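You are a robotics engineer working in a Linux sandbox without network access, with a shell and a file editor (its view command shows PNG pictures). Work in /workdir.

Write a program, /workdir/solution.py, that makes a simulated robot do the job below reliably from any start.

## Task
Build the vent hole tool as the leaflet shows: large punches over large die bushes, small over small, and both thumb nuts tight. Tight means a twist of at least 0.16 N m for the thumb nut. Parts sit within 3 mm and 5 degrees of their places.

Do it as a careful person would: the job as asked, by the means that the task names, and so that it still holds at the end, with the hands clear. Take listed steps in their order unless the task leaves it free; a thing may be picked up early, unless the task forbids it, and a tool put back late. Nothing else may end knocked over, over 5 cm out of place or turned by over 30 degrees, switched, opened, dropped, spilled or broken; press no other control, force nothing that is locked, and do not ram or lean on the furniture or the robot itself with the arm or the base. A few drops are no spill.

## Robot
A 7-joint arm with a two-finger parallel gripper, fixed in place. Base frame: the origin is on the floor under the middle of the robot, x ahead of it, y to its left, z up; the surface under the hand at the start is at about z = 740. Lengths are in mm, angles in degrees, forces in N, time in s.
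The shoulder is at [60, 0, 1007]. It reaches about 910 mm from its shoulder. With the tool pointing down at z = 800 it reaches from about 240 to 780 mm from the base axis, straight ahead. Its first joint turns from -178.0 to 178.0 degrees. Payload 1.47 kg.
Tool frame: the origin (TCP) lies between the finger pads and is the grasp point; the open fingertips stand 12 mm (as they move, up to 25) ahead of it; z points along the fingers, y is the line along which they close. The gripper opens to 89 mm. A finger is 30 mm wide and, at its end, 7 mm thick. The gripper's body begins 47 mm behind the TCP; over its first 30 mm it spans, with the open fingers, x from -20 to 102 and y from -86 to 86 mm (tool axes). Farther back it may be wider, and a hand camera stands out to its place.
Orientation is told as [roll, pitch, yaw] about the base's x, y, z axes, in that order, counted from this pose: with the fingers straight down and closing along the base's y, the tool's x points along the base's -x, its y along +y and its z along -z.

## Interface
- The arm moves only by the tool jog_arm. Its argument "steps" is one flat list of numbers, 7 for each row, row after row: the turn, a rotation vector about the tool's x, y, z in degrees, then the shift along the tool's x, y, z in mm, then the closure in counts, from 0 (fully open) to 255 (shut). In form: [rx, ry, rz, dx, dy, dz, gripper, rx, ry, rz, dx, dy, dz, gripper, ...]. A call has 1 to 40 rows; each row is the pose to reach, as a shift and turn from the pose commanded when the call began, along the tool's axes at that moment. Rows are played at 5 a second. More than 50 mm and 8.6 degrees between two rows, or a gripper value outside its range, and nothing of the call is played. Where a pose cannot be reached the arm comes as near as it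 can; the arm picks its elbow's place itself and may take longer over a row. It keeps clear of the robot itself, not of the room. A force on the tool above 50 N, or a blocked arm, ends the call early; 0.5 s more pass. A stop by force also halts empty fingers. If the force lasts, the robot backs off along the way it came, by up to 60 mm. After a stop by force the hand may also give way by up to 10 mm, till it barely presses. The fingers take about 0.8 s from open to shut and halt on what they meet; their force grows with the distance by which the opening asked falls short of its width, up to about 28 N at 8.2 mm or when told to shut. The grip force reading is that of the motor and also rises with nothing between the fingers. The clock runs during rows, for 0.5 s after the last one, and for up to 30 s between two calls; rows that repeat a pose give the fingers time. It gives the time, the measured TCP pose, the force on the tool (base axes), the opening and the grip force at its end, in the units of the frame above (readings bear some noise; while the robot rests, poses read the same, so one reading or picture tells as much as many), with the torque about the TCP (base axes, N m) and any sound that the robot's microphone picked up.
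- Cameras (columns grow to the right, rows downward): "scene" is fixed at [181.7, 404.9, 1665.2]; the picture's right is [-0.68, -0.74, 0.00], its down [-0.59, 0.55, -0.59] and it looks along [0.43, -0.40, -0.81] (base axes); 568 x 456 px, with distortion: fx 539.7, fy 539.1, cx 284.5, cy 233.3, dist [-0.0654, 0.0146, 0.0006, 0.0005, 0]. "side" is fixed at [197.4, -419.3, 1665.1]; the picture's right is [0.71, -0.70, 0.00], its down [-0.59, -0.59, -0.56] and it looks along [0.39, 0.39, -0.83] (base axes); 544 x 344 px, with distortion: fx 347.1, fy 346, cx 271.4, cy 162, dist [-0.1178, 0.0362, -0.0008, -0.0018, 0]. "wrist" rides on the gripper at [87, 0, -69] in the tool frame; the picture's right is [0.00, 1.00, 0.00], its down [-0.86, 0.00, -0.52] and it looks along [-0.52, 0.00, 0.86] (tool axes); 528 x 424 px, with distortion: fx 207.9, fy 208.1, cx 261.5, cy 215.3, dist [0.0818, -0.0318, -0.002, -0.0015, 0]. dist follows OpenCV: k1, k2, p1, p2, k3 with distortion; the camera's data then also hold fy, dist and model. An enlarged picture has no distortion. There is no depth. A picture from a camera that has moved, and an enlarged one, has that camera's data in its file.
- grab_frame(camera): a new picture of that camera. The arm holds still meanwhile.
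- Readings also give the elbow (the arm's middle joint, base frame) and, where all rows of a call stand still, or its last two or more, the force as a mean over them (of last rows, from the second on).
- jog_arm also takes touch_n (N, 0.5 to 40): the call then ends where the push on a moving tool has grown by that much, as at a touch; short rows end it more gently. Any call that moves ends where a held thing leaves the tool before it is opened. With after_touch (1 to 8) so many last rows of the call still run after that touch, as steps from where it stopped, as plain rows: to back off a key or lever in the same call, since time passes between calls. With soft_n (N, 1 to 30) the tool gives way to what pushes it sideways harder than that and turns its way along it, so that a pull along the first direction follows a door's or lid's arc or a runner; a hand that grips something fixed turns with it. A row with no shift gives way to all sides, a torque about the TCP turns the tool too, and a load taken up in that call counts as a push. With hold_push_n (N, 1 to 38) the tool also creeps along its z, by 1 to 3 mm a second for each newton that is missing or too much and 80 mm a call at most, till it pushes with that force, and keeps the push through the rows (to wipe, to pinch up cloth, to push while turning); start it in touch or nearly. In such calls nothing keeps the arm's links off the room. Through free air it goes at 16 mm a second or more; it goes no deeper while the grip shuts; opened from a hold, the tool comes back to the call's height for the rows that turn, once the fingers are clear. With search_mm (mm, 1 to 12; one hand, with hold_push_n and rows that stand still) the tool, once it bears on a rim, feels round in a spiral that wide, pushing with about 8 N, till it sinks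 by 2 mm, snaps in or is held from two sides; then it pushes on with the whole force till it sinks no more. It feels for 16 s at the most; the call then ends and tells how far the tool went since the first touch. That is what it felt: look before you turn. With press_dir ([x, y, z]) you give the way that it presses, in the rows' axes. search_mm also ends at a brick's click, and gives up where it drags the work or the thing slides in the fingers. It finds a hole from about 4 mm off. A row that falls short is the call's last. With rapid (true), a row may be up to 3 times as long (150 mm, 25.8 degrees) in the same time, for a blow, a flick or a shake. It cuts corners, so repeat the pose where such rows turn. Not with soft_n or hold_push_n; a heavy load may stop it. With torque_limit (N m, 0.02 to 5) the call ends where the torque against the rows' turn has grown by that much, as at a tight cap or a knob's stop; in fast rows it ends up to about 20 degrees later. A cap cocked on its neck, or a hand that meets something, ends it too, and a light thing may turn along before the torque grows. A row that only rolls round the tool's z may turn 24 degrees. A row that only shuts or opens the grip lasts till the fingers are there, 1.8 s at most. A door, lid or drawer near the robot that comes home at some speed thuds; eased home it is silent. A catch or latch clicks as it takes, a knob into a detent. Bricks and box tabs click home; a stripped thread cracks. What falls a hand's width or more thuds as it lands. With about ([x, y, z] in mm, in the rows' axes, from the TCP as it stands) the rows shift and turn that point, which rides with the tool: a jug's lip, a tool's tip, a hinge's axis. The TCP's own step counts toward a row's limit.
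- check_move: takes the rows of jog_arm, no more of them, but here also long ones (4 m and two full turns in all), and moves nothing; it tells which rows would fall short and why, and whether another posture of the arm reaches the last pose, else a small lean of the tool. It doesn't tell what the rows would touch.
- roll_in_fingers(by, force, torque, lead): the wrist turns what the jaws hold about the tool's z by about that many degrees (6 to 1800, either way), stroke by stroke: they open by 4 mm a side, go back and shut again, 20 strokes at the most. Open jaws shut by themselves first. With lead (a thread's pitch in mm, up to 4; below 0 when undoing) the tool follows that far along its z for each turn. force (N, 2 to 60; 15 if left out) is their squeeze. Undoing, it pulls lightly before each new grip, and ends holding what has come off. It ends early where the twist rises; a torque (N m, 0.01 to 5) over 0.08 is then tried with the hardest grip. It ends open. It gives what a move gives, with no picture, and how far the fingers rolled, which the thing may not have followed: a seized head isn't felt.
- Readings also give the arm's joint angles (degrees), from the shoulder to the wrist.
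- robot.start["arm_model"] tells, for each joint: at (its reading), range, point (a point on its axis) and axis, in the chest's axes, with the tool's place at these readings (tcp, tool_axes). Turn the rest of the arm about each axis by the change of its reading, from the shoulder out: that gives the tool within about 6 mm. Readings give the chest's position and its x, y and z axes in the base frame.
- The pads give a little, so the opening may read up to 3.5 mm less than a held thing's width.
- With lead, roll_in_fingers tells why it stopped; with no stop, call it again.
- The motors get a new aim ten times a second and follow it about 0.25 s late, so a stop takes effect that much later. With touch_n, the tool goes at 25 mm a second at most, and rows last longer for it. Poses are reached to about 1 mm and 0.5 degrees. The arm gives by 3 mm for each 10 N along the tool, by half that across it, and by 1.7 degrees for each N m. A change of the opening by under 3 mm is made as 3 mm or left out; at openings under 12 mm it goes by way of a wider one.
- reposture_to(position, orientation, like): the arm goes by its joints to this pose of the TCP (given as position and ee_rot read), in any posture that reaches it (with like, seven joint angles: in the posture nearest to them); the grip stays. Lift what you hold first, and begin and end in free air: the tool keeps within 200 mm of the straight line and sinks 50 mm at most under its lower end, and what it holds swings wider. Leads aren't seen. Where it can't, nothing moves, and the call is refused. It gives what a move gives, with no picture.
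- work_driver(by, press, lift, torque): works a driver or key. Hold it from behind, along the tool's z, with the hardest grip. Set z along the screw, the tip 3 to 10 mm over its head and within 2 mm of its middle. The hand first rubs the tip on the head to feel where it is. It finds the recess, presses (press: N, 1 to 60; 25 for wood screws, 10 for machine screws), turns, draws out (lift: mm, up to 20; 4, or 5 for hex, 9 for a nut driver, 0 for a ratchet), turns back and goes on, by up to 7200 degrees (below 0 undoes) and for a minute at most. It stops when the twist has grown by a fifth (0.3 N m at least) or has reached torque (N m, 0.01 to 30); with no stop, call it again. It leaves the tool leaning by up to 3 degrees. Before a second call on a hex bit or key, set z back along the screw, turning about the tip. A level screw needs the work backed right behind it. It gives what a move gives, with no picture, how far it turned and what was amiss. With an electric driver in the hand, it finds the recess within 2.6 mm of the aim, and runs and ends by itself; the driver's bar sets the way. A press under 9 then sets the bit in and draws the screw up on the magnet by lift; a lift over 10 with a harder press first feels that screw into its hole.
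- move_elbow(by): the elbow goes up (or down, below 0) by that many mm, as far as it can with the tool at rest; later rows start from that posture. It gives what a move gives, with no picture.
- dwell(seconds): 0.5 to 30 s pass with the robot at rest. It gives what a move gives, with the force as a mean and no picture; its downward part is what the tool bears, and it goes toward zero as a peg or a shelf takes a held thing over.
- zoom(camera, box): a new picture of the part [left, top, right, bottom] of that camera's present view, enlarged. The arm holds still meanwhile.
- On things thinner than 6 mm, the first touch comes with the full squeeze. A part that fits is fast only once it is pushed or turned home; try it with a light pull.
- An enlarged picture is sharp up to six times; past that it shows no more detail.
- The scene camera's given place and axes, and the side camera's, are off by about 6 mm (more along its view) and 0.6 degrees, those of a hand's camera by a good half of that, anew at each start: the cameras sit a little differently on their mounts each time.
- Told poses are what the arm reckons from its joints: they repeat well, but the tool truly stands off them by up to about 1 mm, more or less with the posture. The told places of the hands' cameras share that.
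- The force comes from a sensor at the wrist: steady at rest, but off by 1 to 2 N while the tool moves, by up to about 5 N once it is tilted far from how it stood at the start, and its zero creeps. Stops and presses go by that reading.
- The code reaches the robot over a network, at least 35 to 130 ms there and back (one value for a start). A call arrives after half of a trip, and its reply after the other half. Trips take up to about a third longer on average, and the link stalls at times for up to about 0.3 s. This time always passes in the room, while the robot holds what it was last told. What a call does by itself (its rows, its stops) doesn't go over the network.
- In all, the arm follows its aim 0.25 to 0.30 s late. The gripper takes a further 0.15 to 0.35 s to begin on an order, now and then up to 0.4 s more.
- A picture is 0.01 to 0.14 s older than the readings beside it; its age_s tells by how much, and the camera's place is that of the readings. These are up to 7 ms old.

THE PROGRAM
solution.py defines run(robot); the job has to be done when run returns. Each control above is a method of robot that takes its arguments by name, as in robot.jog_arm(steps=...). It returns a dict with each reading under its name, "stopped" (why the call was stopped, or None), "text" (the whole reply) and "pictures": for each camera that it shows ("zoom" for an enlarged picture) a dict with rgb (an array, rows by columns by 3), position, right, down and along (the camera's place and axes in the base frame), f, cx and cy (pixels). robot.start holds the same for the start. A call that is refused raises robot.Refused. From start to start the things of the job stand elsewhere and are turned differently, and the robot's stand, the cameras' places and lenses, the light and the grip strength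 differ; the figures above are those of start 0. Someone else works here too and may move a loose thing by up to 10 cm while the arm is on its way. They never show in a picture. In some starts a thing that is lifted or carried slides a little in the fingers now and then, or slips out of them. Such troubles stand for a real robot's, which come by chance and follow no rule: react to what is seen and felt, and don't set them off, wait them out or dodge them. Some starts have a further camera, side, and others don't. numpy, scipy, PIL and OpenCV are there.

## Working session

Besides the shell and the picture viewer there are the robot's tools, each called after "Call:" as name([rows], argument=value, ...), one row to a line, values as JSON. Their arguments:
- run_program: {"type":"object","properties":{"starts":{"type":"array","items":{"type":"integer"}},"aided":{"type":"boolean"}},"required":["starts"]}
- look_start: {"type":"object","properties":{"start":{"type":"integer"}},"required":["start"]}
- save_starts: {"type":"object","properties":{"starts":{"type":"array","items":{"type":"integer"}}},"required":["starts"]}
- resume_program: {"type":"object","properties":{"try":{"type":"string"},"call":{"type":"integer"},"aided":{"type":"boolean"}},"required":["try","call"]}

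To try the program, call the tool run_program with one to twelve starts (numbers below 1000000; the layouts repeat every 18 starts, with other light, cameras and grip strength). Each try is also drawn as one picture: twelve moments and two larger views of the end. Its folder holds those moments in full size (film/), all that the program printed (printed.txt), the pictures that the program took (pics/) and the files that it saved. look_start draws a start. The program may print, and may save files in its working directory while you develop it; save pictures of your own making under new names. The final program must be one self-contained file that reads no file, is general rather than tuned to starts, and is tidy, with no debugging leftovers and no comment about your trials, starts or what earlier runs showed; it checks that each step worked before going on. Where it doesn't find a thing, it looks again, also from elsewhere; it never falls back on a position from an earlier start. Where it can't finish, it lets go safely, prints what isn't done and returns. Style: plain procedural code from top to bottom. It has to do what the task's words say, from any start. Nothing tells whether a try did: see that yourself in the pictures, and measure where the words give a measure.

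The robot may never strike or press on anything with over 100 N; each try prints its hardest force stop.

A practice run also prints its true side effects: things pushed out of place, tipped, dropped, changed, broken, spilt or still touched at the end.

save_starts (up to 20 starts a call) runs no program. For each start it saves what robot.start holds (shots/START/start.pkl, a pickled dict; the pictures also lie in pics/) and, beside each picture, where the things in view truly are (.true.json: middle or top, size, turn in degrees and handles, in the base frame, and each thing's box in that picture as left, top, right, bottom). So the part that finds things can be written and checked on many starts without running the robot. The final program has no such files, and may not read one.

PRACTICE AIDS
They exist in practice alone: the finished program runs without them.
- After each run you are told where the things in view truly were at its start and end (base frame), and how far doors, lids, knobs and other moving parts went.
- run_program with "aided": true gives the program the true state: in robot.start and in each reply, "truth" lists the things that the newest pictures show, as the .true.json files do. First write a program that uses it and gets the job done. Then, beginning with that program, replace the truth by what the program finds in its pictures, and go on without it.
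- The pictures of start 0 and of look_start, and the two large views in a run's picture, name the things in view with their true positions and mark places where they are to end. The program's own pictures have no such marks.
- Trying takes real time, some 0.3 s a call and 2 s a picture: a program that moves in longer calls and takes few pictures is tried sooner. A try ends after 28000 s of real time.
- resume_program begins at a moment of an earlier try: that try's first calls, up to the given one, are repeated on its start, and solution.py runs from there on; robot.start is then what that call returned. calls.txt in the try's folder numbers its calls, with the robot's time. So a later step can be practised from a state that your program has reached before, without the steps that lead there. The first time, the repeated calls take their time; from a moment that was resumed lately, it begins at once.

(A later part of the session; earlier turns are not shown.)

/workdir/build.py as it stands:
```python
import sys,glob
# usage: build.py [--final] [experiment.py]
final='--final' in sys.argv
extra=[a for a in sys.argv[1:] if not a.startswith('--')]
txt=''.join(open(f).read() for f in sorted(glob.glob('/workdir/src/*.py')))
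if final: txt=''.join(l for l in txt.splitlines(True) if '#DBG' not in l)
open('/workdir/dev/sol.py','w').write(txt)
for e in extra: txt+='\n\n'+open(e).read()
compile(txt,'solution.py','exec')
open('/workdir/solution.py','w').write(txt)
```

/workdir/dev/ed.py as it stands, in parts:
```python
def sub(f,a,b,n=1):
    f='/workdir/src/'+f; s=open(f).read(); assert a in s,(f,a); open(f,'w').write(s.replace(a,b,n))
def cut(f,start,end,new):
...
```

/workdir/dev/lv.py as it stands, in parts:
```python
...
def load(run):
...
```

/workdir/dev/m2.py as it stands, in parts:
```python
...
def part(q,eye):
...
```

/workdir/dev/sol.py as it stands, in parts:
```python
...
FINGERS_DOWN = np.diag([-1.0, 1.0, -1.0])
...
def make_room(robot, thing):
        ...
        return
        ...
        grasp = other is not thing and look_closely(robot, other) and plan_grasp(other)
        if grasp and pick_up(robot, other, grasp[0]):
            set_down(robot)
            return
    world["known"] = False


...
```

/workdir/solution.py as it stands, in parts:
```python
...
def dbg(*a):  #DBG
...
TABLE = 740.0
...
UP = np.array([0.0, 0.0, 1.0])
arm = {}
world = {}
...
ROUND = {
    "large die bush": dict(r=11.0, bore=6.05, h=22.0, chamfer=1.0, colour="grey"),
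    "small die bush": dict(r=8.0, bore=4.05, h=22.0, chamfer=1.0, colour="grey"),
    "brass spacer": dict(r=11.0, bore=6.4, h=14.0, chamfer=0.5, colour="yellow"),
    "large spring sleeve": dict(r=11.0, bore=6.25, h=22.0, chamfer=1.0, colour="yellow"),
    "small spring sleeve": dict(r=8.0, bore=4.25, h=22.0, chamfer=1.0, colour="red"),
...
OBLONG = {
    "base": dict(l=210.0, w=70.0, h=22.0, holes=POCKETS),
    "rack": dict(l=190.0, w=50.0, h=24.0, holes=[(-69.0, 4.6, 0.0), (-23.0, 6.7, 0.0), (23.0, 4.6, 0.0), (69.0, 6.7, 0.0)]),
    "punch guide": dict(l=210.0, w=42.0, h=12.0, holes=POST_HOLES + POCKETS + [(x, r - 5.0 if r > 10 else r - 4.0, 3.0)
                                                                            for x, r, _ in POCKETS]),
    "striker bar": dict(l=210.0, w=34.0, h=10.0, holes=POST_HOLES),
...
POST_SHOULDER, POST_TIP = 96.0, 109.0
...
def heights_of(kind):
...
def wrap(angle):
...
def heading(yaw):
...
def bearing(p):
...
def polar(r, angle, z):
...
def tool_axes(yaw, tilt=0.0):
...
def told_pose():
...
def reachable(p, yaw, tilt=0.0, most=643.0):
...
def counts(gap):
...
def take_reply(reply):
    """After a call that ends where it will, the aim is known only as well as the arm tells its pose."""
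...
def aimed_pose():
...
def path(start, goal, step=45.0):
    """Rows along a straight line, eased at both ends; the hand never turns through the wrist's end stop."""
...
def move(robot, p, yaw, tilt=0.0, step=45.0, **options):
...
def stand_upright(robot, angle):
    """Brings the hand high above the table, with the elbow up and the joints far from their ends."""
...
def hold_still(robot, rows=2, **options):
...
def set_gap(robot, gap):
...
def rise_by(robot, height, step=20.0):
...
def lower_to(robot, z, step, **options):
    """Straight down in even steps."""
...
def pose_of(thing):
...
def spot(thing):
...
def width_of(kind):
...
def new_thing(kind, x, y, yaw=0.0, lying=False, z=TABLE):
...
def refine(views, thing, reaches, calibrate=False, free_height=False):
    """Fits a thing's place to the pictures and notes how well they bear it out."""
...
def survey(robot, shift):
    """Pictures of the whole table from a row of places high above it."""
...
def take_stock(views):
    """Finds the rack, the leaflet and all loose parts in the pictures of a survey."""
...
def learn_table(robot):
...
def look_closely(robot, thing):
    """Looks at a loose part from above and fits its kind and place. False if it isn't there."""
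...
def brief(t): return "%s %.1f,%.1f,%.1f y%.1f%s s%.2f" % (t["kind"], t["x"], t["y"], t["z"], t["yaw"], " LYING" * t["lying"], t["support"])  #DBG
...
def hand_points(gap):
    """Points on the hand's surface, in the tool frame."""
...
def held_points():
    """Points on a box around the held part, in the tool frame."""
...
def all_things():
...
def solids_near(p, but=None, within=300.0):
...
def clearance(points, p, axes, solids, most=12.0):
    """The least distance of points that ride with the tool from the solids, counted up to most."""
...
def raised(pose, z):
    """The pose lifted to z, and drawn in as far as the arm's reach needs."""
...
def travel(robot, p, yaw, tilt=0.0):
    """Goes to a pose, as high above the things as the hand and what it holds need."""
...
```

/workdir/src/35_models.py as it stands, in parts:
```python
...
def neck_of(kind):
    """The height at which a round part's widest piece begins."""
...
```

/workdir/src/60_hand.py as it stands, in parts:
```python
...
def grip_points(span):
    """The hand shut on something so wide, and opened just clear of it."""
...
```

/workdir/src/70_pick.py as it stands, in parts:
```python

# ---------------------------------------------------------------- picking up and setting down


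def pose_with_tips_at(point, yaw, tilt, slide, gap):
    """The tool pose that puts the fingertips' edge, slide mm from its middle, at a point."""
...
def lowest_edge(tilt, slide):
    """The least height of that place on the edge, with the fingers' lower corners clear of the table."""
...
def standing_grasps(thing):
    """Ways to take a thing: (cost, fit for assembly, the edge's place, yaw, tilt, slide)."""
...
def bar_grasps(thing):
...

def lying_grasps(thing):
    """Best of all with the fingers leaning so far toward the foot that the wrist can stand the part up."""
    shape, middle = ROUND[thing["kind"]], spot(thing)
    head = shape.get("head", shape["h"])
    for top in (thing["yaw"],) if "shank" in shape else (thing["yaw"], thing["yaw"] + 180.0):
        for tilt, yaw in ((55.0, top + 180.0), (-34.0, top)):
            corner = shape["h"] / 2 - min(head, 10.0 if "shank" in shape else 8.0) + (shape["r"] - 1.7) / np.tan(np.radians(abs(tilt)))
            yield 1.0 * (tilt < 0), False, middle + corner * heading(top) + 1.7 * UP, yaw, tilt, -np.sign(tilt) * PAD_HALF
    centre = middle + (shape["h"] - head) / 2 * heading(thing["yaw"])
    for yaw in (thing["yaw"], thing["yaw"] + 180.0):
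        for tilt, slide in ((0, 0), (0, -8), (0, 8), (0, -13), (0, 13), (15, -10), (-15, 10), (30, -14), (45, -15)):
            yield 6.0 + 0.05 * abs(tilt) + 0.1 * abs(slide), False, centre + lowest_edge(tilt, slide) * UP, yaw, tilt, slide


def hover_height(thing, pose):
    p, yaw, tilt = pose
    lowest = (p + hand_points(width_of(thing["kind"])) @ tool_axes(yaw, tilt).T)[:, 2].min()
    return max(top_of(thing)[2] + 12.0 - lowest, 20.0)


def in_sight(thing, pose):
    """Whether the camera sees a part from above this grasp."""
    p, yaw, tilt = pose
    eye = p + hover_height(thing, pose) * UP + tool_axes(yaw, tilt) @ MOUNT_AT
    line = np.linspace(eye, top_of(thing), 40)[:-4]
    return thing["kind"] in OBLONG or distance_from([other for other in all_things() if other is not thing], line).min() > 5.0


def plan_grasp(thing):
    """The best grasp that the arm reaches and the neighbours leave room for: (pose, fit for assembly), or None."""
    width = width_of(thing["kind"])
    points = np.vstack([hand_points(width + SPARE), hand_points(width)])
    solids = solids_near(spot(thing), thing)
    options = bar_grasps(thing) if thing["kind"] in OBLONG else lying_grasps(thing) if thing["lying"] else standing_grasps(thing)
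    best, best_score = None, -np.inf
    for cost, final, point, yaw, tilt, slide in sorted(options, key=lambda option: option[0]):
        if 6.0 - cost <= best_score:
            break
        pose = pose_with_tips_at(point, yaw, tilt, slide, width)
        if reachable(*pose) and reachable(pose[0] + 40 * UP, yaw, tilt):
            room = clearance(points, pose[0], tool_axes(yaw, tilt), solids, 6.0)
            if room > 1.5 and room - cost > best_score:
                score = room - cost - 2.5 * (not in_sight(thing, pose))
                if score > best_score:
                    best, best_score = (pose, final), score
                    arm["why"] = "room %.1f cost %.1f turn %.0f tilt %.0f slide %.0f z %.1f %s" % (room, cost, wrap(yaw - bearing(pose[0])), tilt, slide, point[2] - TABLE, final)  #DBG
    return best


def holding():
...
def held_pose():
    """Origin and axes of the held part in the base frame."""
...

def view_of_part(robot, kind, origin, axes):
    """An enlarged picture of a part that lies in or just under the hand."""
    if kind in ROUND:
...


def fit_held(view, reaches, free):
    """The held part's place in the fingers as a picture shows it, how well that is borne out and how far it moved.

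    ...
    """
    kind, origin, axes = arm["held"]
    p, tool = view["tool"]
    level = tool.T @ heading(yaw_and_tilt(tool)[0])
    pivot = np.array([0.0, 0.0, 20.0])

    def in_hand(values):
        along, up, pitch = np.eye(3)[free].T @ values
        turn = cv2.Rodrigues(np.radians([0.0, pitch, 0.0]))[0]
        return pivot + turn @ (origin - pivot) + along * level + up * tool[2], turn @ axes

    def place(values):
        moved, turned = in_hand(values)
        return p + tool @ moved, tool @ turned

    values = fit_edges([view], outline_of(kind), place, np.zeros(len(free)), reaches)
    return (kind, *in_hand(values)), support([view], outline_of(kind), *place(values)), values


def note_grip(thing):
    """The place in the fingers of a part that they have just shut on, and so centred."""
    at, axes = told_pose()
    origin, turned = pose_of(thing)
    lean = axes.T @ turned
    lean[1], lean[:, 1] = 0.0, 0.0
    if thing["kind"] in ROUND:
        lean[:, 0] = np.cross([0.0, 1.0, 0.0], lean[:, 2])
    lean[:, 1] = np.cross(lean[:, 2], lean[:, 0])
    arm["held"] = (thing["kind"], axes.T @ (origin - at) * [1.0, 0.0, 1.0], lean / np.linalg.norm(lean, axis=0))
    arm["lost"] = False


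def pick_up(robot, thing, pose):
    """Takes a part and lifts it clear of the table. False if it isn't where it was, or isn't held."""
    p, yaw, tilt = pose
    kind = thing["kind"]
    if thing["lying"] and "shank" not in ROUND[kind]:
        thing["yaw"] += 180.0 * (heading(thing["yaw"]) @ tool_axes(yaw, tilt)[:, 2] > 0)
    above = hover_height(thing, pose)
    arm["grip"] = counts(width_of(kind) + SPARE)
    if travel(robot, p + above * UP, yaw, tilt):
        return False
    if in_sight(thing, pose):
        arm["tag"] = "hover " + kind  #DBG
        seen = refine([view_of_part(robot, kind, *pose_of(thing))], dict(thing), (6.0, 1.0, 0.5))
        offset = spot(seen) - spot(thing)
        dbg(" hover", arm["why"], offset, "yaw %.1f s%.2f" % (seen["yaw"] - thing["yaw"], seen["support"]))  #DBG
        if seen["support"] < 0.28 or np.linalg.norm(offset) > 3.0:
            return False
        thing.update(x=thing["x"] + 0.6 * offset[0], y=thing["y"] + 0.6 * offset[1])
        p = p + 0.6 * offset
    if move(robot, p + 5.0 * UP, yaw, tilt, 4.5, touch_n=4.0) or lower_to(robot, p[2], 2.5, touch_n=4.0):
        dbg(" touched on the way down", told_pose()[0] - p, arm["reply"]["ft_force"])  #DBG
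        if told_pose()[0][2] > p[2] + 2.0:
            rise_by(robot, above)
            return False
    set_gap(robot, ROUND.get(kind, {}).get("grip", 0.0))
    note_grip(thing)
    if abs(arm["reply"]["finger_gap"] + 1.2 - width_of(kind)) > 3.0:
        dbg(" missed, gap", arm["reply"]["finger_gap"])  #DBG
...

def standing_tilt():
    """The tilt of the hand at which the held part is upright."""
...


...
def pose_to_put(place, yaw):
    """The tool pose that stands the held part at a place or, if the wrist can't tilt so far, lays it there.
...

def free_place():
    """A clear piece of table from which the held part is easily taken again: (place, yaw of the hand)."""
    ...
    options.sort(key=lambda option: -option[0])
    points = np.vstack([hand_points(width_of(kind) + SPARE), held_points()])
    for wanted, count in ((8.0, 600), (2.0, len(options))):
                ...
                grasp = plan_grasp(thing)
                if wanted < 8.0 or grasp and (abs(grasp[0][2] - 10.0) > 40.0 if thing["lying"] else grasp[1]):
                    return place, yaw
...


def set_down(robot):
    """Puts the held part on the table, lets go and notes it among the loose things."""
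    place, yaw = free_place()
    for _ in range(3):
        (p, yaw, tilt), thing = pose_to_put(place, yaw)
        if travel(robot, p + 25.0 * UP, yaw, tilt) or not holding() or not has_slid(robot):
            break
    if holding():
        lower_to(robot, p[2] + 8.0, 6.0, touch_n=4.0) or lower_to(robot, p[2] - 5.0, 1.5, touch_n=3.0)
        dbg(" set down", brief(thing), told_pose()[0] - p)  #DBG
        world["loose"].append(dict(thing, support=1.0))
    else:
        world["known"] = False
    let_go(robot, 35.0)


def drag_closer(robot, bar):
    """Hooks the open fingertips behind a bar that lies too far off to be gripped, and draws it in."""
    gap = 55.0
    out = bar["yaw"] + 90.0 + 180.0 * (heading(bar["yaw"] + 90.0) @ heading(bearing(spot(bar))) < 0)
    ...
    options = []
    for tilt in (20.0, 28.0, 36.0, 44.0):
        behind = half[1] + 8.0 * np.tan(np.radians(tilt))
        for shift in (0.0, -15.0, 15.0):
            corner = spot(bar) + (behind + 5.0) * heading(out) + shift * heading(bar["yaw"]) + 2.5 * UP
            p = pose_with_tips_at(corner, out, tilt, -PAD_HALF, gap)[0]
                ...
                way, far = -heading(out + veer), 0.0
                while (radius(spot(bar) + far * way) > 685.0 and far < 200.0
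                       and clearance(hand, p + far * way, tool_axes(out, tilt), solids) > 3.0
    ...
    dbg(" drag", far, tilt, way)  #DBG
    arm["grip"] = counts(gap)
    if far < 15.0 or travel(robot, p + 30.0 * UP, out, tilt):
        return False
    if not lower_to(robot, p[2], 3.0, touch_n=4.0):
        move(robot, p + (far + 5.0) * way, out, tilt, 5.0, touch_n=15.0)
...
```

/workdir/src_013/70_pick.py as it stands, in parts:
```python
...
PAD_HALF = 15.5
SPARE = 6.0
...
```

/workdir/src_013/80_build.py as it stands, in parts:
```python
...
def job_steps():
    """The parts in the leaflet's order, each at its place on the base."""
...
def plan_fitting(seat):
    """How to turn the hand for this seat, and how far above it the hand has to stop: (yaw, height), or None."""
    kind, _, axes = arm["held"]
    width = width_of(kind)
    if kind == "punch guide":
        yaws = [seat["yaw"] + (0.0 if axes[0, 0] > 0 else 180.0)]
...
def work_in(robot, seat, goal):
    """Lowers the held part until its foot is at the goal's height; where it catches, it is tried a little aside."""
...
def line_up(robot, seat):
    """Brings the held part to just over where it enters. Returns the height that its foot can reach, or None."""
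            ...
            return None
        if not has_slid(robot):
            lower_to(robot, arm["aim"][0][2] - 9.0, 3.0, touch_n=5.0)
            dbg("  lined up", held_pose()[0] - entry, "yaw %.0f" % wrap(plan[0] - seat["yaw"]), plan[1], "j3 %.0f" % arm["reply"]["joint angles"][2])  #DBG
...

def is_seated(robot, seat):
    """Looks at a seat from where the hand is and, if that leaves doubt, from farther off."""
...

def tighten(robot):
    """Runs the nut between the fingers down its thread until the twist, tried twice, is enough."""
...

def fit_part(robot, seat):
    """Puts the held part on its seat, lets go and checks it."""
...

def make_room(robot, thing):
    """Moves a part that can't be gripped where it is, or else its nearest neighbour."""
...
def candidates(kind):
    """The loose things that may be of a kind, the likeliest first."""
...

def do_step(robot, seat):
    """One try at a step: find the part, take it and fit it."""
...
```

```bash
cd /workdir/dev; cat ed.py; cat > /tmp/e1.py <<'EOF'
import sys; sys.path.insert(0,'/workdir/dev')
from ed import *
F='70_pick.py'
sub(F,'''picking up and setting down


def pose_with''','''picking up and setting down

def pose_with''')
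cut(F,'def lying_grasps(thing):','def hover_height(','''def lying_grasps(thing):
    """Best of all with the fingers leaning so far toward the foot that the wrist can stand the part up."""
    kind, middle = thing["kind"], spot(thing)
    r, h, neck = ROUND[kind]["r"], ROUND[kind]["h"], neck_of(kind)
    for top in (thing["yaw"],) if neck else (thing["yaw"], thing["yaw"] + 180.0):
        for tilt, yaw in ((55.0, top + 180.0), (-34.0, top)):
            corner = h / 2 - (10.0 if neck else 8.0) + (r - 1.7) / np.tan(np.radians(abs(tilt)))
            yield 1.0 * (tilt < 0), False, middle + corner * heading(top) + 1.7 * UP, yaw, tilt, -np.sign(tilt) * PAD_HALF
    for turn in (0.0, 180.0) if "punch" in kind else (0.0, 180.0, 90.0, -90.0):
        centre = middle + (0.0 if abs(turn) == 90.0 else neck / 2) * heading(thing["yaw"])
        for tilt, slide in ((0, 0), (0, -8), (0, 8), (0, -13), (0, 13), (15, -10), (-15, 10), (30, -14), (45, -15)):
            for higher in (0.0, r - 5.0) if tilt == 0 else (0.0,):
                yield (6.0 + 0.05 * abs(tilt) + 0.1 * abs(slide) + 0.3 * higher, False,
                       centre + (lowest_edge(tilt, slide) + higher) * UP, thing["yaw"] + turn, tilt, slide)


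def inverted_grasps(thing):
    """With the fingers leaning so far that the wrist can put the nut on its rim; failing that, just to move it."""
    for turn in np.arange(-157.5, 158.0, 7.5):
        yaw = bearing(spot(thing)) + turn
        yield 0.006 * abs(turn), False, spot(thing) + 1.7 * UP, yaw, 55.0, -PAD_HALF
        yield 6.0 + 0.006 * abs(turn), False, spot(thing) + 1.7 * UP, yaw, 0.0, 0.0


def grasps_of(thing):
    if thing["kind"] in OBLONG:
        return bar_grasps(thing)
    return lying_grasps(thing) if thing["lying"] else inverted_grasps(thing) if thing["inverted"] else standing_grasps(thing)


def span_of(thing, yaw):
    """How wide a thing is between fingers that come with this yaw."""
    end_on = thing["lying"] and abs(heading(thing["yaw"]) @ heading(yaw)) < 0.5
    return ROUND[thing["kind"]]["h"] if end_on else width_of(thing["kind"])


''')
sub(F,'lowest = (p + hand_points(width_of(thing["kind"])) @ tool_axes(yaw, tilt).T)[:, 2].min()\n    return max(top_of','lowest = (p + hand_points(span_of(thing, yaw)) @ tool_axes(yaw, tilt).T)[:, 2].min()\n    return max(top_of')
cut(F,'    width = width_of(thing["kind"])\n    points = np.vstack','            if room > 1.5 and','''    solids = solids_near(spot(thing), thing)
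    best, best_score = None, -np.inf
    for cost, final, point, yaw, tilt, slide in sorted(grasps_of(thing), key=lambda option: option[0]):
        if 6.0 - cost <= best_score:
            break
        pose = pose_with_tips_at(point, yaw, tilt, slide, span_of(thing, yaw))
        if reachable(*pose) and reachable(pose[0] + 40 * UP, yaw, tilt):
            room = clearance(grip_points(span_of(thing, yaw)), pose[0], tool_axes(yaw, tilt), solids, 6.0)
''')
sub(F,'best, best_score = (pose, final), score','best, best_score = (pose, final and thing["z"] == TABLE), score')
sub(F,'''def view_of_part(''','''def held_end_on():
    return abs(arm["held"][2][1, 2]) > 0.7


def held_span():
    return ROUND[arm["held"][0]]["h"] if held_end_on() else width_of(arm["held"][0])


def view_of_part(''')
cut(F,'def note_grip(thing):','def standing_tilt():','''def note_grip(thing):
    """The place in the fingers of a part that they have just shut on, and so centred."""
    at, axes = told_pose()
    kind, (origin, turned) = thing["kind"], pose_of(thing)
    origin, lean = axes.T @ (origin - at) * [1.0, 0.0, 1.0], axes.T @ turned
    if abs(lean[1, 2]) > 0.7:
        along, axis = np.array([1.0, 0.0, 0.0]), np.array([0.0, np.sign(lean[1, 2]), 0.0])
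        origin -= ROUND[kind]["h"] / 2 * axis
    else:
        axis = lean[:, 2] * [1.0, 0.0, 1.0]
        along = np.cross([0.0, 1.0, 0.0], axis) if kind in ROUND else lean[:, 0] * [1.0, 0.0, 1.0]
    lean = np.column_stack([along, np.cross(axis, along), axis])
    arm["held"], arm["lost"] = (kind, origin, lean / np.linalg.norm(lean, axis=0)), False


def note_fall():
    """A part has left the fingers or isn't on its seat, so the table and the work have to be looked over."""
    dbg(" FALL", told_pose()[0])  #DBG
    world["falls"].append(told_pose()[0])
    arm["held"], world["known"] = None, False


def take_hold(robot, thing, pose):
    """Shuts the fingers on a part. False if it isn't where it was."""
    p, yaw, tilt = pose
    kind, span, above = thing["kind"], span_of(thing, yaw), hover_height(thing, pose)
    if thing["lying"] and not neck_of(kind):
        thing["yaw"] += 180.0 * (heading(thing["yaw"]) @ tool_axes(yaw, tilt)[:, 2] > 0)
    set_gap(robot, span + SPARE)
    if travel(robot, p + above * UP, yaw, tilt):
        return False
    plain = in_sight(thing, pose) and not thing["lying"] and not thing["inverted"]
    if not plain: dbg(" blind", arm["why"])  #DBG
    if plain:
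        arm["tag"] = "hover " + kind  #DBG
        seen = refine([view_of_part(robot, kind, *pose_of(thing))], dict(thing), (6.0, 1.0, 0.5))
        offset = spot(seen) - spot(thing)
        dbg(" hover", arm["why"], offset, "yaw %.1f s%.2f" % (seen["yaw"] - thing["yaw"], seen["support"]))  #DBG
        if seen["support"] < 0.28 or np.linalg.norm(offset) > 3.0:
            return False
        thing.update(x=thing["x"] + 0.6 * offset[0], y=thing["y"] + 0.6 * offset[1])
        p = p + 0.6 * offset
    if move(robot, p + 5.0 * UP, yaw, tilt, 4.5, touch_n=4.0) or lower_to(robot, p[2], 2.5, touch_n=4.0):
        dbg(" touched on the way down", told_pose()[0] - p, arm["reply"]["ft_force"])  #DBG
        if told_pose()[0][2] > p[2] + 2.0:
            rise_by(robot, above)
            return False
    note_grip(thing)
    set_gap(robot, 0.0 if held_end_on() else ROUND.get(kind, {}).get("grip", 0.0))
    if abs(arm["reply"]["finger_gap"] + 1.2 - span) > 3.0:
        dbg(" missed, gap", arm["reply"]["finger_gap"])  #DBG
        let_go(robot, above)
        return False
    note_grip(thing)
    dbg(" taken gap %.1f force %.1f" % (arm["reply"]["finger_gap"], arm["reply"]["gripper_force"]), "err", told_pose()[0] - p)  #DBG
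    if not thing["lying"] and not thing["inverted"]:
        arm["tag"] = "taken " + kind  #DBG
        held, borne_out, values = fit_held(view_of_part(robot, kind, *held_pose()), (1.5, 0.8, 0.4), [0])
        dbg("   in hand", values, "s%.2f" % borne_out)  #DBG
        if borne_out > 0.3:
            arm["held"] = held
    world["loose"] = [other for other in world["loose"] if other is not thing]
    return True


def pick_up(robot, thing, pose):
    """Takes a part and lifts it clear of what it rested on. False if it isn't where it was, or isn't held."""
    if not take_hold(robot, thing, pose):
        world["known"] = False
        return False
    rise_by(robot, 30.0 if thing["z"] == TABLE else max(TABLE + POST_TIP + 12.0 - thing["z"], 20.0), 12.0)
    if not holding():
        note_fall()
    return holding()


def let_go(robot, rise):
    set_gap(robot, max(held_span(), arm["reply"]["finger_gap"]) + SPARE)
    hold_still(robot, 1)
    arm["held"] = None
    rise_by(robot, rise, 12.0)


def has_slid(robot):
    """Looks at the held part and, if it has slid in the fingers, notes where to."""
    kind = arm["held"][0]
    arm["tag"] = "held " + kind  #DBG
    view = view_of_part(robot, kind, *held_pose())
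    sunk = fit_held(view, (8.0, 2.0, 1.0, 0.5), [1])
    pitched = fit_held(view, (8.0, 2.0, 1.0, 0.5, 0.4), [1, 2])
    now, borne_out, values = pitched if pitched[1] > sunk[1] + 0.1 else sunk
    dbg(" held", sunk[2], "s%.2f" % sunk[1], pitched[2], "s%.2f gap %.1f force %.1f" % (pitched[1], arm["reply"]["finger_gap"], arm["reply"]["gripper_force"]))  #DBG
    if kind == "buffer ring" and 0.0 <= borne_out < 0.15:
        arm["lost"] = True
    if borne_out > 0.3 and np.abs(values).max() > 1.0:
        dbg(" SLID", values)  #DBG
        arm["held"] = now
        return True
    return False


''')
cut(F,'    kind, origin, axes = arm["held"]\n    tilt = standing_tilt()','def free_place():','''    kind, origin, axes = arm["held"]
    tilt = standing_tilt()
    if held_end_on():
        thing, tilt = new_thing(kind, *place[:2], yaw - 90.0 * axes[1, 2], True), 0.0
    elif -39.0 < tilt < 63.0:
        thing = new_thing(kind, *place[:2], yaw + 180.0 * (axes[0, 0] < 0))
    else:
        thing = new_thing(kind, *place[:2], yaw + 180.0 * (tilt < 0), True)
        tilt -= np.sign(tilt) * np.degrees(np.arccos(pose_of(thing)[1][2, 2]))
        if not -39.0 < tilt < 63.0:
            thing, tilt = dict(thing, lying=False, inverted=True), wrap(standing_tilt() + 180.0)
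    p = pose_of(thing)[0] - tool_axes(yaw, tilt) @ origin
    lowest = (p + hand_points(held_span()) @ tool_axes(yaw, tilt).T)[:, 2].min()
    return (p + max(TABLE - lowest, 0.0) * UP, yaw, tilt), thing


''')
sub(F,'points = np.vstack([hand_points(width_of(kind) + SPARE), held_points()])','points = np.vstack([hand_points(held_span() + SPARE), held_points()])')
sub(F,'''(abs(grasp[0][2] - 10.0) > 40.0 if thing["lying"] else grasp[1])''','''(abs(grasp[0][2] - 10.0) > 40.0 if thing["lying"] or thing["inverted"] else grasp[1])''')
cut(F,'def set_down(robot):','def drag_closer(','''def set_down(robot):
    """Puts the held part on the table, lets go and notes it among the loose things."""
    place, yaw = free_place()
    for _ in range(3):
        (p, yaw, tilt), thing = pose_to_put(place, yaw)
        if travel(robot, p + 25.0 * UP, yaw, tilt) or not holding() or not has_slid(robot):
            break
    if holding():
        lower_to(robot, p[2] + 8.0, 6.0, touch_n=4.0) or lower_to(robot, p[2] - 8.0, 1.5, touch_n=3.0)
    if holding():
        dbg(" set down", brief(thing), told_pose()[0] - p, "tilt %.0f" % tilt)  #DBG
        world["loose"].append(dict(thing, support=1.0))
        let_go(robot, 35.0)
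    else:
        let_go(robot, 35.0)
        note_fall()


''')
sub(F,'for tilt in (20.0, 28.0, 36.0, 44.0):','for tilt in (20.0, 28.0, 36.0, 44.0, 52.0):')
sub(F,'for shift in (0.0, -15.0, 15.0):\n            corner','for shift in (0.0, -15.0, 15.0, -30.0, 30.0, -45.0, 45.0, -60.0, 60.0):\n            corner')
sub(F,'> 685.0 and far < 200.0','> 685.0 and far < (200.0 if abs(shift) < 35.0 else 80.0)')
sub(F,'''    arm["grip"] = counts(gap)
    if far < 15.0 or travel(robot, p + 30.0 * UP, out, tilt):
        return False
''','''    if far < 15.0 or set_gap(robot, gap) or travel(robot, p + 30.0 * UP, out, tilt):
        return False
''')

F='80_build.py'
cut(F,'def is_seated(robot, seat):','def tighten(','')
sub(F,'''    kind, _, axes = arm["held"]
    width = width_of(kind)
''','''    kind, _, axes = arm["held"]
''')
sub(F,'''    points = np.vstack([hand_points(width + SPARE), hand_points(width)])
    solids = solids_near(spot(seat))''','''    points, solids = grip_points(width_of(kind)), solids_near(spot(seat))''')
sub(F,'''        if not has_slid(robot):
            lower_to''','''        if not has_slid(robot) and holding():
            lower_to''')
cut(F,'def fit_part(robot, seat):','def make_room(','''def leave_on(robot, seat):
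    """Tightens the held part if it is a nut, lets go and checks that it is on its seat."""
    tight = seat["kind"] != "thumb nut" or tighten(robot)
    let_go(robot, max(TABLE + heights_of(seat["kind"])[1] + 12.0 - seat["z"], 25.0))
    if is_seated(robot, seat) and tight:
        world["built"].append(seat)
    else:
        note_fall()


def bring_to(robot, seat):
    """Brings the held part onto its seat. False if it is lost or doesn't go in."""
    for _ in range(2):
        goal = line_up(robot, seat)
        if goal is None:
            return False
        if work_in(robot, seat, goal):
            return True
        rise_by(robot, max(TABLE + heights_of(seat["kind"])[1] + 12.0 - held_pose()[0][2], 25.0), 6.0)
        if not holding():
            return False
    return False


def handle(robot, thing, grasp, seat):
    """Takes a part to its seat or, if the grasp doesn't suit that, to a free place where it can be taken anew."""
    pose, fit_for_assembly = grasp
    on_post = thing["kind"] == "thumb nut" and not thing["inverted"] and np.linalg.norm((spot(thing) - spot(seat))[:2]) < 2.5
    if on_post and take_hold(robot, thing, pose):
        leave_on(robot, seat)
    elif pick_up(robot, thing, pose):
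        if fit_for_assembly and bring_to(robot, seat):
            leave_on(robot, seat)
        elif holding():
            set_down(robot)
        else:
            note_fall()


''')
s=open('/workdir/src/'+F).read()
i=s.index('def do_step(')
s=s[:i]+'''def try_step(robot, seat):
    """One try at a step. Whatever has fallen onto the work is dealt with first."""
    kind, blocked = seat["kind"], None
    for thing in [thing for thing in world["loose"] if thing["z"] > TABLE] or candidates(kind):
        sure = thing["support"] > 0.55
        if not look_closely(robot, thing):
            world["loose"] = [other for other in world["loose"] if other is not thing]
            if sure:
                break
        elif thing["kind"] == kind or thing["z"] > TABLE:
            grasp = plan_grasp(thing)
            if grasp:
                return handle(robot, thing, grasp, seat)
            dbg(" no grasp")  #DBG
            blocked = thing
    if blocked:
        make_room(robot, blocked)
    else:
        world["known"] = False


def build(robot):
    """Works through the seats in the leaflet's order, and returns those that are left empty."""
    tries = [0] * len(world["seats"])
    while len(world["built"]) < len(world["seats"]):
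        step = next(k for k, seat in enumerate(world["seats"]) if seat not in world["built"])
        seat = world["seats"][step]
        tries[step] += 1
        if tries[step] > 16:
            break
        dbg("STEP", step, seat["kind"], "try", tries[step], "call", robot.count)  #DBG
        pickle.dump((arm, world), open("state%04d.pkl" % robot.count, "wb"))  #DBG
        if abs(arm["reply"]["joint angles"][2]) > 75.0:
            angle = bearing(arm["aim"][0])
            travel(robot, polar(500.0, angle, 1065.0), angle, 21.0)
            stand_upright(robot, angle)
            dbg(" upright", arm["reply"]["joint angles"])  #DBG
        if world["known"] and candidates(seat["kind"]):
            try_step(robot, seat)
        else:
            take_stock(robot, survey(robot))
    return [seat for seat in world["seats"] if seat not in world["built"]]


def run(robot):
    arm.update(lens=robot.start["pictures"]["wrist"], grip=0.0, held=None, lost=False, mount=np.zeros(6))
    world.update(fixed=[], built=[], loose=[], seats=[], falls=[], empty=[], leaflet=None, surveys=0, known=False)
    take_reply(robot.start)
    stand_upright(robot, -40.0)
    if learn_table(robot):
        world["seats"] = job_steps()
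        world["on_table"] = [spot(thing)[:2] for thing in all_things() if thing["support"] > 0.55]
        undone = [seat["kind"] for seat in build(robot)]
    else:
        undone = ["everything, as the base was not found"]
    if undone:
        print("Not done:", ", ".join(undone))
    travel(robot, *raised(aimed_pose(), 1000.0))
'''
open('/workdir/src/'+F,'w').write(s)
EOF
python3 /tmp/e1.py; cd ..; python3 build.py dev/wrap.py; python3 -m pyflakes solution.py 2>&1 | head; cat dev/e_drop.py; cat dev/t7.py; cat dev/t12.py
```

```text
def sub(f,a,b,n=1):
    f='/workdir/src/'+f; s=open(f).read(); assert a in s,(f,a); open(f,'w').write(s.replace(a,b,n))
def cut(f,start,end,new):
    f='/workdir/src/'+f; s=open(f).read(); i=s.index(start); j=s.index(end,i) if end else len(s); open(f,'w').write(s[:i]+new+s[j:])
python3.13: No module named pyflakes
def run(robot):
    rng = np.random.default_rng(int(abs(robot.start["pictures"]["wrist"]["rgb"].sum())) % 100000)
    TR = []
    class Rec:
        start, Refused, count = robot.start, robot.Refused, 0
        def __getattr__(self, name):
            def call(**k):
                r = getattr(robot, name)(**k)
                if name == "zoom": TR.append((arm["reply"]["time"], things_of(r.get("truth"))))
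                return r
            return call
    rb = Rec()
    drops = []
    try:
        arm.update(lens=robot.start["pictures"]["wrist"], grip=0.0, held=None, lost=False, mount=np.zeros(6))
        world.update(fixed=[], built=[], loose=[], surveys=0, known=False)
        take_reply(robot.start); stand_upright(rb, -40.0); learn_table(rb)
        pickle.dump((arm, world), open("state00.pkl", "wb"))
        steps = job_steps()
        for kind in rng.permutation(list(ROUND)):
            kind = str(kind)
            for thing in sorted(candidates(kind), key=lambda t: radius(spot(t)))[:1]:
                if not look_closely(rb, thing): continue
                grasp = plan_grasp(thing)
                if not grasp or not pick_up(rb, thing, grasp[0]):
                    arm["held"] = None; continue
                seat = [s for s in steps if s["kind"] == kind][rng.integers(2)]
                start = aimed_pose()
                goal = pose_to_stand(at_height(spot(seat), 865.0), bearing(spot(seat)))
                rows = path(start, raised(start, 865.0)) + path(raised(start, 865.0), raised(goal, 890.0))
                rows += [rows[-1]] * 3
                cut = int(rng.integers(0, len(rows) - 5))
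                p0, axes0 = arm["aim"]; flat = []
                rows = rows[:cut + 4]
                for i, (p, axes) in enumerate(rows):
                    flat += [*Rotation.from_matrix(axes0.T @ axes).as_rotvec(degrees=True), *(axes0.T @ (p - p0)), arm["grip"] if i < cut else counts(width_of(kind) + 10)]
                take_reply(rb.jog_arm(steps=[float(v) for v in flat]))
                arm["grip"] = counts(width_of(kind) + 10); arm["held"] = None
                drops.append((kind, spot(thing), told_pose()[0], arm["reply"]["time"]))
                dbg("DROP", drops[-1])
                rise_by(rb, 40.0)
        travel(rb, *raised(aimed_pose(), 1000.0))
        for _ in range(2): look_over_table(rb)
        T = {}
        for t, truth in TR:
            for x in truth or []:
                if t > drops[-1][3]: T[(x["name"], tuple(np.round(np.array(x["centre"]) / 6)))] = x
        dbg(list(T.values()))
        pickle.dump((drops, TR), open("drops.pkl", "wb"))
        first = [x for t, truth in TR if t < 45 for x in truth or []]
        for x in T.values():
            m = np.array(x["centre"], float)
            kinds = [k for k in ROUND if k in x["name"]]
            if kinds and m[2] > 700 and radius(m) < 900 and not any(y["name"] == x["name"] and np.linalg.norm(m - np.array(y["centre"])) < 3 for y in first):
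                arm["tag"] = "dropped " + kinds[0]
                view_from_above(rb, new_thing(kinds[0], m[0], m[1], 0.0, True, z=max(TABLE, m[2] - 11)))
    except Exception:
        dbg(traceback.format_exc()); print("EXC", traceback.format_exc()[-300:])
    pickle.dump((drops, TR), open("drops.pkl", "wb"))
    for l in LOG: l["rgb"] = cv2.imencode(".png", l["rgb"])[1]
    pickle.dump(LOG, open("log.pkl", "wb"))
def things_of(t):
    if isinstance(t, dict): t = t["things"] if "things" in t else [x for v in t.values() for x in things_of(v)]
    return [x for x in t or [] if isinstance(x, dict) and "centre" in x]
# dry run of planning with a fake robot
import sol,sys; from sol import *
a,w=pickle.load(open('../runs/010_start4/state12.pkl','rb')); arm.update(a); world.update(w); arm.update(exact=True,lost=False)
sol.dbg=lambda *a:print(*a)
world['loose']=[t for t in world['loose'] if np.hypot(t['x']-467,t['y']-46)>10]
def settle(pose):
    p,yaw,tilt=pose; A=tool_axes(yaw,tilt); arm['aim']=(p,A)
    arm['reply']=dict(arm['reply'],position=list(p),ee_rot=list(Rotation.from_matrix(A@FINGERS_DOWN).as_euler('xyz',degrees=True)))
for kind in ('large punch','small die bush','brass spacer','small punch'):
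  for x,y in ((473,50),(760,-160),(380,-300)):
    for yaw in (0,73,180,250):
        th=new_thing(kind,x,y,yaw,True); out=[]; t=time.time()
        for k in range(4):
            g=plan_grasp(th)
            if not g: out.append('NONE'); break
            out.append('tilt%d'%g[0][2]+('F' if g[1] else ''))
            if g[1]: break
            if th['lying'] and 'shank' not in ROUND[kind]: th["yaw"] += 180.0 * (heading(th["yaw"]) @ tool_axes(*g[0][1:])[:, 2] > 0)
            settle(g[0]); note_grip(th)
            pose,th=pose_to_put(*free_place())
            settle(pose); o,A=held_pose()
            out.append('put(tilt%d drop%.1f dA%.2f %s)'%(pose[2],o[2]-pose_of(th)[0][2],np.linalg.norm(A[:,2]-pose_of(th)[1][:,2]),'L' if th['lying'] else 'U'))
            arm['held']=None
        print(kind,x,y,yaw,*out,'%.1fs'%(time.time()-t))
import sol,sys,glob; from sol import *
for s in (6,11,17):
    f=sorted(glob.glob(f'../runs/013_start{s}/state*.pkl')); f=f[min(15,len(f)-1)]
    a,w=pickle.load(open(f,'rb')); arm.update(a); world.update(w)
    bar=[t for t in w['loose'] if t['kind']=='striker bar'][0]
    out = bar["yaw"] + 90.0 + 180.0 * (heading(bar["yaw"] + 90.0) @ heading(bearing(spot(bar))) < 0)
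    print(s)
    for tilt in (28,36,44,52,60):
        row=[]
        for shift in (0,-20,-40,-60,-80):
            corner = spot(bar) + (17+8*np.tan(np.radians(tilt)) + 5.0) * heading(out) + shift * heading(out+90) + 2.5 * UP
            p = pose_with_tips_at(corner, out, tilt, -PAD_HALF, 55)[0]
            row.append('%.0f/%.0f c%.0f'%(stretch(p,tool_axes(out,tilt)),stretch(p+30*UP,tool_axes(out,tilt)),clearance(hand_points(55),p,tool_axes(out,tilt),solids_near(p,bar))))
        print('  ',tilt,*row)
```

```bash
cd /workdir/dev; cat > /tmp/e2.py <<'EOF'
import sys; sys.path.insert(0,'/workdir/dev')
from ed import *
F='70_pick.py'
cut(F,'def pick_up(robot, thing, pose):','def let_go(','')
F='80_build.py'
cut(F,'def handle(robot, thing, grasp, seat):','def make_room(','''def handle(robot, thing, pose, seat=None):
    """Takes a part to a seat or, without one, to a free place where it can be taken anew."""
    if not take_hold(robot, thing, pose):
        world["known"] = False
    elif seat and is_on_post(thing, seat):
        leave_on(robot, seat)
    else:
        rise_by(robot, 30.0 if thing["z"] == TABLE else max(TABLE + POST_TIP + 12.0 - thing["z"], 20.0), 12.0)
        if seat and holding() and bring_to(robot, seat):
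            leave_on(robot, seat)
        elif holding():
            set_down(robot)
        else:
            note_fall()


''')
sub(F,'def handle(','''def is_on_post(thing, seat):
    """Whether this is a nut that sits on its thread already and only needs turning."""
    return (thing["kind"] == seat["kind"] == "thumb nut" and not thing["inverted"] and not thing["lying"]
            and np.linalg.norm((spot(thing) - spot(seat))[:2]) < 2.5)


def handle(''')
sub(F,'''        if grasp and pick_up(robot, other, grasp[0]):
            set_down(robot)
            return
''','''        if grasp:
            return handle(robot, other, grasp[0])
''')
sub(F,'return handle(robot, thing, grasp, seat)','return handle(robot, thing, grasp[0], seat if grasp[1] or is_on_post(thing, seat) else None)')
EOF
python3 /tmp/e2.py; cd ..; python3 build.py dev/wrap.py; cat > dev/t7.py <<'EOF'
# dry run of planning with a fake robot
import sol,sys; from sol import *
a,w=pickle.load(open('../runs/013_start4/state12.pkl','rb')); arm.update(a); world.update(w); arm.update(exact=True,lost=False)
for t in all_things(): t.setdefault('inverted',False)
sol.dbg=lambda *a:print(*a)
world['loose']=[t for t in world['loose'] if np.hypot(t['x']-467,t['y']-46)>10]
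def settle(pose):
    p,yaw,tilt=pose; A=tool_axes(yaw,tilt); arm['aim']=(p,A)
    arm['reply']=dict(arm['reply'],position=list(p),ee_rot=list(Rotation.from_matrix(A@FINGERS_DOWN).as_euler('xyz',degrees=True)))
b=world['base']; print(brief(b))
side=heading(b['yaw']+90)
def chain(th):
        out=[]; t=time.time(); name=brief(th)
        for k in range(5):
            g=plan_grasp(th)
            if not g: out.append('NONE'); break
            out.append('tilt%d'%g[0][2]+('F' if g[1] else ''))
            if g[1]: break
            if th['lying'] and not neck_of(th['kind']): th["yaw"] += 180.0 * (heading(th["yaw"]) @ tool_axes(*g[0][1:])[:, 2] > 0)
            settle(g[0]); note_grip(th)
            pose,th=pose_to_put(*free_place())
            settle(pose); o,A=held_pose()
            out.append('put(%stilt%d drop%.1f dA%.2f %s)'%('E '*int(held_end_on()),pose[2],o[2]-pose_of(th)[0][2],np.linalg.norm(A[:,2]-pose_of(th)[1][:,2]),'L' if th['lying'] else 'I' if th['inverted'] else 'U'))
            arm['held']=None
        print(name,*out,'%.1fs'%(time.time()-t))
for kind in ('large punch','small die bush','brass spacer','thumb nut','buffer ring'):
    r=ROUND[kind]['r']
    for x,y,yaw in ((473,50,73),(380,-300,250),(*(spot(b)+(35.5+r)*side)[:2],b['yaw']),(*(spot(b)-(35.5+r)*side)[:2],b['yaw'])):
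        chain(new_thing(kind,x,y,yaw,True))
for x,y in ((473,50),(380,-300),(spot(b)+(52)*side)[:2],(spot(b)-(52)*side)[:2]):
    chain(dict(new_thing('thumb nut',x,y),inverted=True))
EOF
cd dev; python3 t7.py
```

```text
Traceback (most recent call last):
  File "/workdir/dev/t7.py", line 3, in <module>
    a,w=pickle.load(open('../runs/013_start4/state12.pkl','rb')); arm.update(a); world.update(w); arm.update(exact=True,lost=False)
                    ~~~~^^^^^^^^^^^^^^^^^^^^^^^^^^^^^^^^^^^^^^^
FileNotFoundError: [Errno 2] No such file or directory: '../runs/013_start4/state12.pkl'
```

```bash
cd /workdir/dev; ls -d ../runs/013*; sed -i 's#013_start4/state12#013_start9/state04#' t7.py; python3 t7.py
```

```text
../runs/013_start11
../runs/013_start12
../runs/013_start13
../runs/013_start14
../runs/013_start16
../runs/013_start17
../runs/013_start18
../runs/013_start22
../runs/013_start26
../runs/013_start33
../runs/013_start6
../runs/013_start9
base 560.1,199.6,740.0 y89.9 s0.65
large punch 473.0,50.0,740.0 y73.0 LYING s0.00 tilt30 put(tilt29 drop0.0 dA0.00 L) tilt-34 put(tilt50 drop0.0 dA0.00 U) tilt0F 0.3s
large punch 380.0,-300.0,740.0 y250.0 LYING s0.00 tilt55 put(tilt-29 drop0.0 dA0.00 U) tilt0F 0.1s
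large punch 515.6,199.7,740.0 y89.9 LYING s0.00 NONE 0.0s
large punch 604.6,199.5,740.0 y89.9 LYING s0.00 NONE 0.0s
small die bush 473.0,50.0,740.0 y73.0 LYING s0.00 tilt55 put(tilt-35 drop0.0 dA0.00 U) tilt0F 0.1s
small die bush 380.0,-300.0,740.0 y250.0 LYING s0.00 tilt55 put(tilt-34 drop0.0 dA0.00 U) tilt0F 0.1s
small die bush 516.6,199.6,740.0 y89.9 LYING s0.00 NONE 0.1s
small die bush 603.6,199.5,740.0 y89.9 LYING s0.00 tilt0 put(E tilt0 drop0.0 dA0.00 L) tilt55 put(tilt-34 drop0.0 dA0.00 U) tilt0F 0.3s
brass spacer 473.0,50.0,740.0 y73.0 LYING s0.00 tilt55 put(tilt-35 drop5.3 dA0.00 U) tilt0F 0.1s
brass spacer 380.0,-300.0,740.0 y250.0 LYING s0.00 tilt55 put(tilt-34 drop5.3 dA0.00 U) tilt0F 0.1s
brass spacer 513.6,199.7,740.0 y89.9 LYING s0.00 NONE 0.1s
brass spacer 606.6,199.5,740.0 y89.9 LYING s0.00 tilt0 put(E tilt0 drop0.0 dA0.00 L) tilt55 put(tilt-34 drop5.3 dA0.00 U) tilt0F 0.3s
thumb nut 473.0,50.0,740.0 y73.0 LYING s0.00 tilt0 put(E tilt0 drop0.0 dA0.00 L) tilt55 put(tilt-35 drop3.8 dA0.00 U) tilt0F 0.2s
thumb nut 380.0,-300.0,740.0 y250.0 LYING s0.00 tilt55 put(tilt-34 drop3.8 dA0.00 U) tilt0F 0.1s
thumb nut 510.1,199.7,740.0 y89.9 LYING s0.00 NONE 0.1s
thumb nut 610.1,199.4,740.0 y89.9 LYING s0.00 tilt0 put(E tilt0 drop0.0 dA0.00 L) tilt-34 put(tilt55 drop1.7 dA0.00 U) tilt0F 0.3s
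buffer ring 473.0,50.0,740.0 y73.0 LYING s0.00 tilt55 put(tilt-35 drop10.6 dA0.00 U) tilt0F 0.1s
buffer ring 380.0,-300.0,740.0 y250.0 LYING s0.00 tilt55 put(tilt-34 drop10.6 dA0.00 U) tilt0F 0.1s
buffer ring 512.6,199.7,740.0 y89.9 LYING s0.00 NONE 0.1s
buffer ring 607.6,199.5,740.0 y89.9 LYING s0.00 tilt0 put(E tilt0 drop0.0 dA0.00 L) tilt55 put(tilt-34 drop10.6 dA0.00 U) tilt0F 0.3s
thumb nut 473.0,50.0,740.0 y0.0 INV s0.00 tilt55 put(tilt-35 drop3.3 dA0.00 L) tilt55 put(tilt-34 drop3.8 dA0.00 U) tilt0F 0.5s
thumb nut 380.0,-300.0,740.0 y0.0 INV s0.00 tilt55 put(tilt-34 drop3.3 dA0.00 L) tilt-34 put(tilt55 drop1.7 dA0.00 U) tilt0F 0.3s
thumb nut 508.1,199.7,740.0 y0.0 INV s0.00 NONE 0.1s
thumb nut 612.1,199.4,740.0 y0.0 INV s0.00 NONE 0.1s
```

```bash
cd /workdir/dev; cat > /tmp/e3.py <<'EOF'
import sys; sys.path.insert(0,'/workdir/dev')
from ed import *
F='70_pick.py'
sub(F,'for turn in (0.0, 180.0) if "punch" in kind else (0.0, 180.0, 90.0, -90.0):','for turn in (0.0, 180.0, 90.0, -90.0):')
sub(F,'''                yield (6.0 + 0.05 * abs(tilt) + 0.1 * abs(slide) + 0.3 * higher, False,''','''                yield (6.0 + 0.05 * abs(tilt) + 0.1 * abs(slide) + 0.3 * higher + 1.0 * (abs(turn) == 90.0), False,''')
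sub(F,'''        yield 6.0 + 0.006 * abs(turn), False, spot(thing) + 1.7 * UP, yaw, 0.0, 0.0
''','''        for slide in (0.0, -8.0, 8.0):
            yield 6.0 + 0.1 * abs(slide) + 0.006 * abs(turn), False, spot(thing) + 1.7 * UP, yaw, 0.0, slide
''')
EOF
python3 /tmp/e3.py; cat > inject.py <<'EOF'
# drops injected into the natural flow
INJ = dict(left=4, p=0.2, kinds=None, rng=None)
_play = play
def play(robot, poses, **options):
    if INJ["rng"] is None: INJ["rng"] = np.random.default_rng(int(robot.start["pictures"]["wrist"]["rgb"].sum()) % 100000 + 1)
    rng = INJ["rng"]
    import inspect
    callers = [f.function for f in inspect.stack()[1:4]]
    if (arm["held"] and not arm["lost"] and callers[0] == "travel" and "line_up" in callers and INJ["left"] and 4 < len(poses) < 37
            and (INJ["kinds"] is None or arm["held"][0] in INJ["kinds"]) and rng.random() < INJ["p"]):
        INJ["left"] -= 1
        at_hover = rng.random() < 0.25
        poses = poses + [poses[-1]] * 3
        cut = len(poses) - 2 if at_hover else int(rng.integers(0, len(poses) - 4))
        p0, axes0 = arm["aim"]; flat = []
        for i, (p, axes) in enumerate(poses[:cut + 3]):
            flat += [*Rotation.from_matrix(axes0.T @ axes).as_rotvec(degrees=True), *(axes0.T @ (p - p0)), arm["grip"] if i < cut else counts(held_span() + 10)]
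        take_reply(robot.jog_arm(steps=[float(v) for v in flat]))
        hold_still(robot, 1)
        arm["lost"] = True
        dbg("INJECT", arm["held"][0], "hover" if at_hover else "%d/%d" % (cut, len(poses)), told_pose()[0])
        return "the held thing left the tool"
    return _play(robot, poses, **options)
EOF
cd ..; python3 build.py dev/wrap.py dev/inject.py; cd dev; python3 t7.py | grep -c NONE; cat lg.sh
```

```text
7
#!/bin/bash
# lg.sh run from to [filter-out]
sed 's/stopped in row [0-9]*: the force on the tool changed by as much as was asked; the commanded pose now lies on the row.s line, as far along as the tool got/TOUCH/; s/np.float64//g; s/out of reach, approached as far as the arm can//' /workdir/runs/$1/dbg.txt | awk -v a=${2:-0} -v b=${3:-99999} '{ if ($1+0>0) t=$1+0; if (t>=a && t<=b) print }' | grep -v "${4:-oblong\|leaflet \[\|steer\|stock}" | cut -c1-${W:-210}
```

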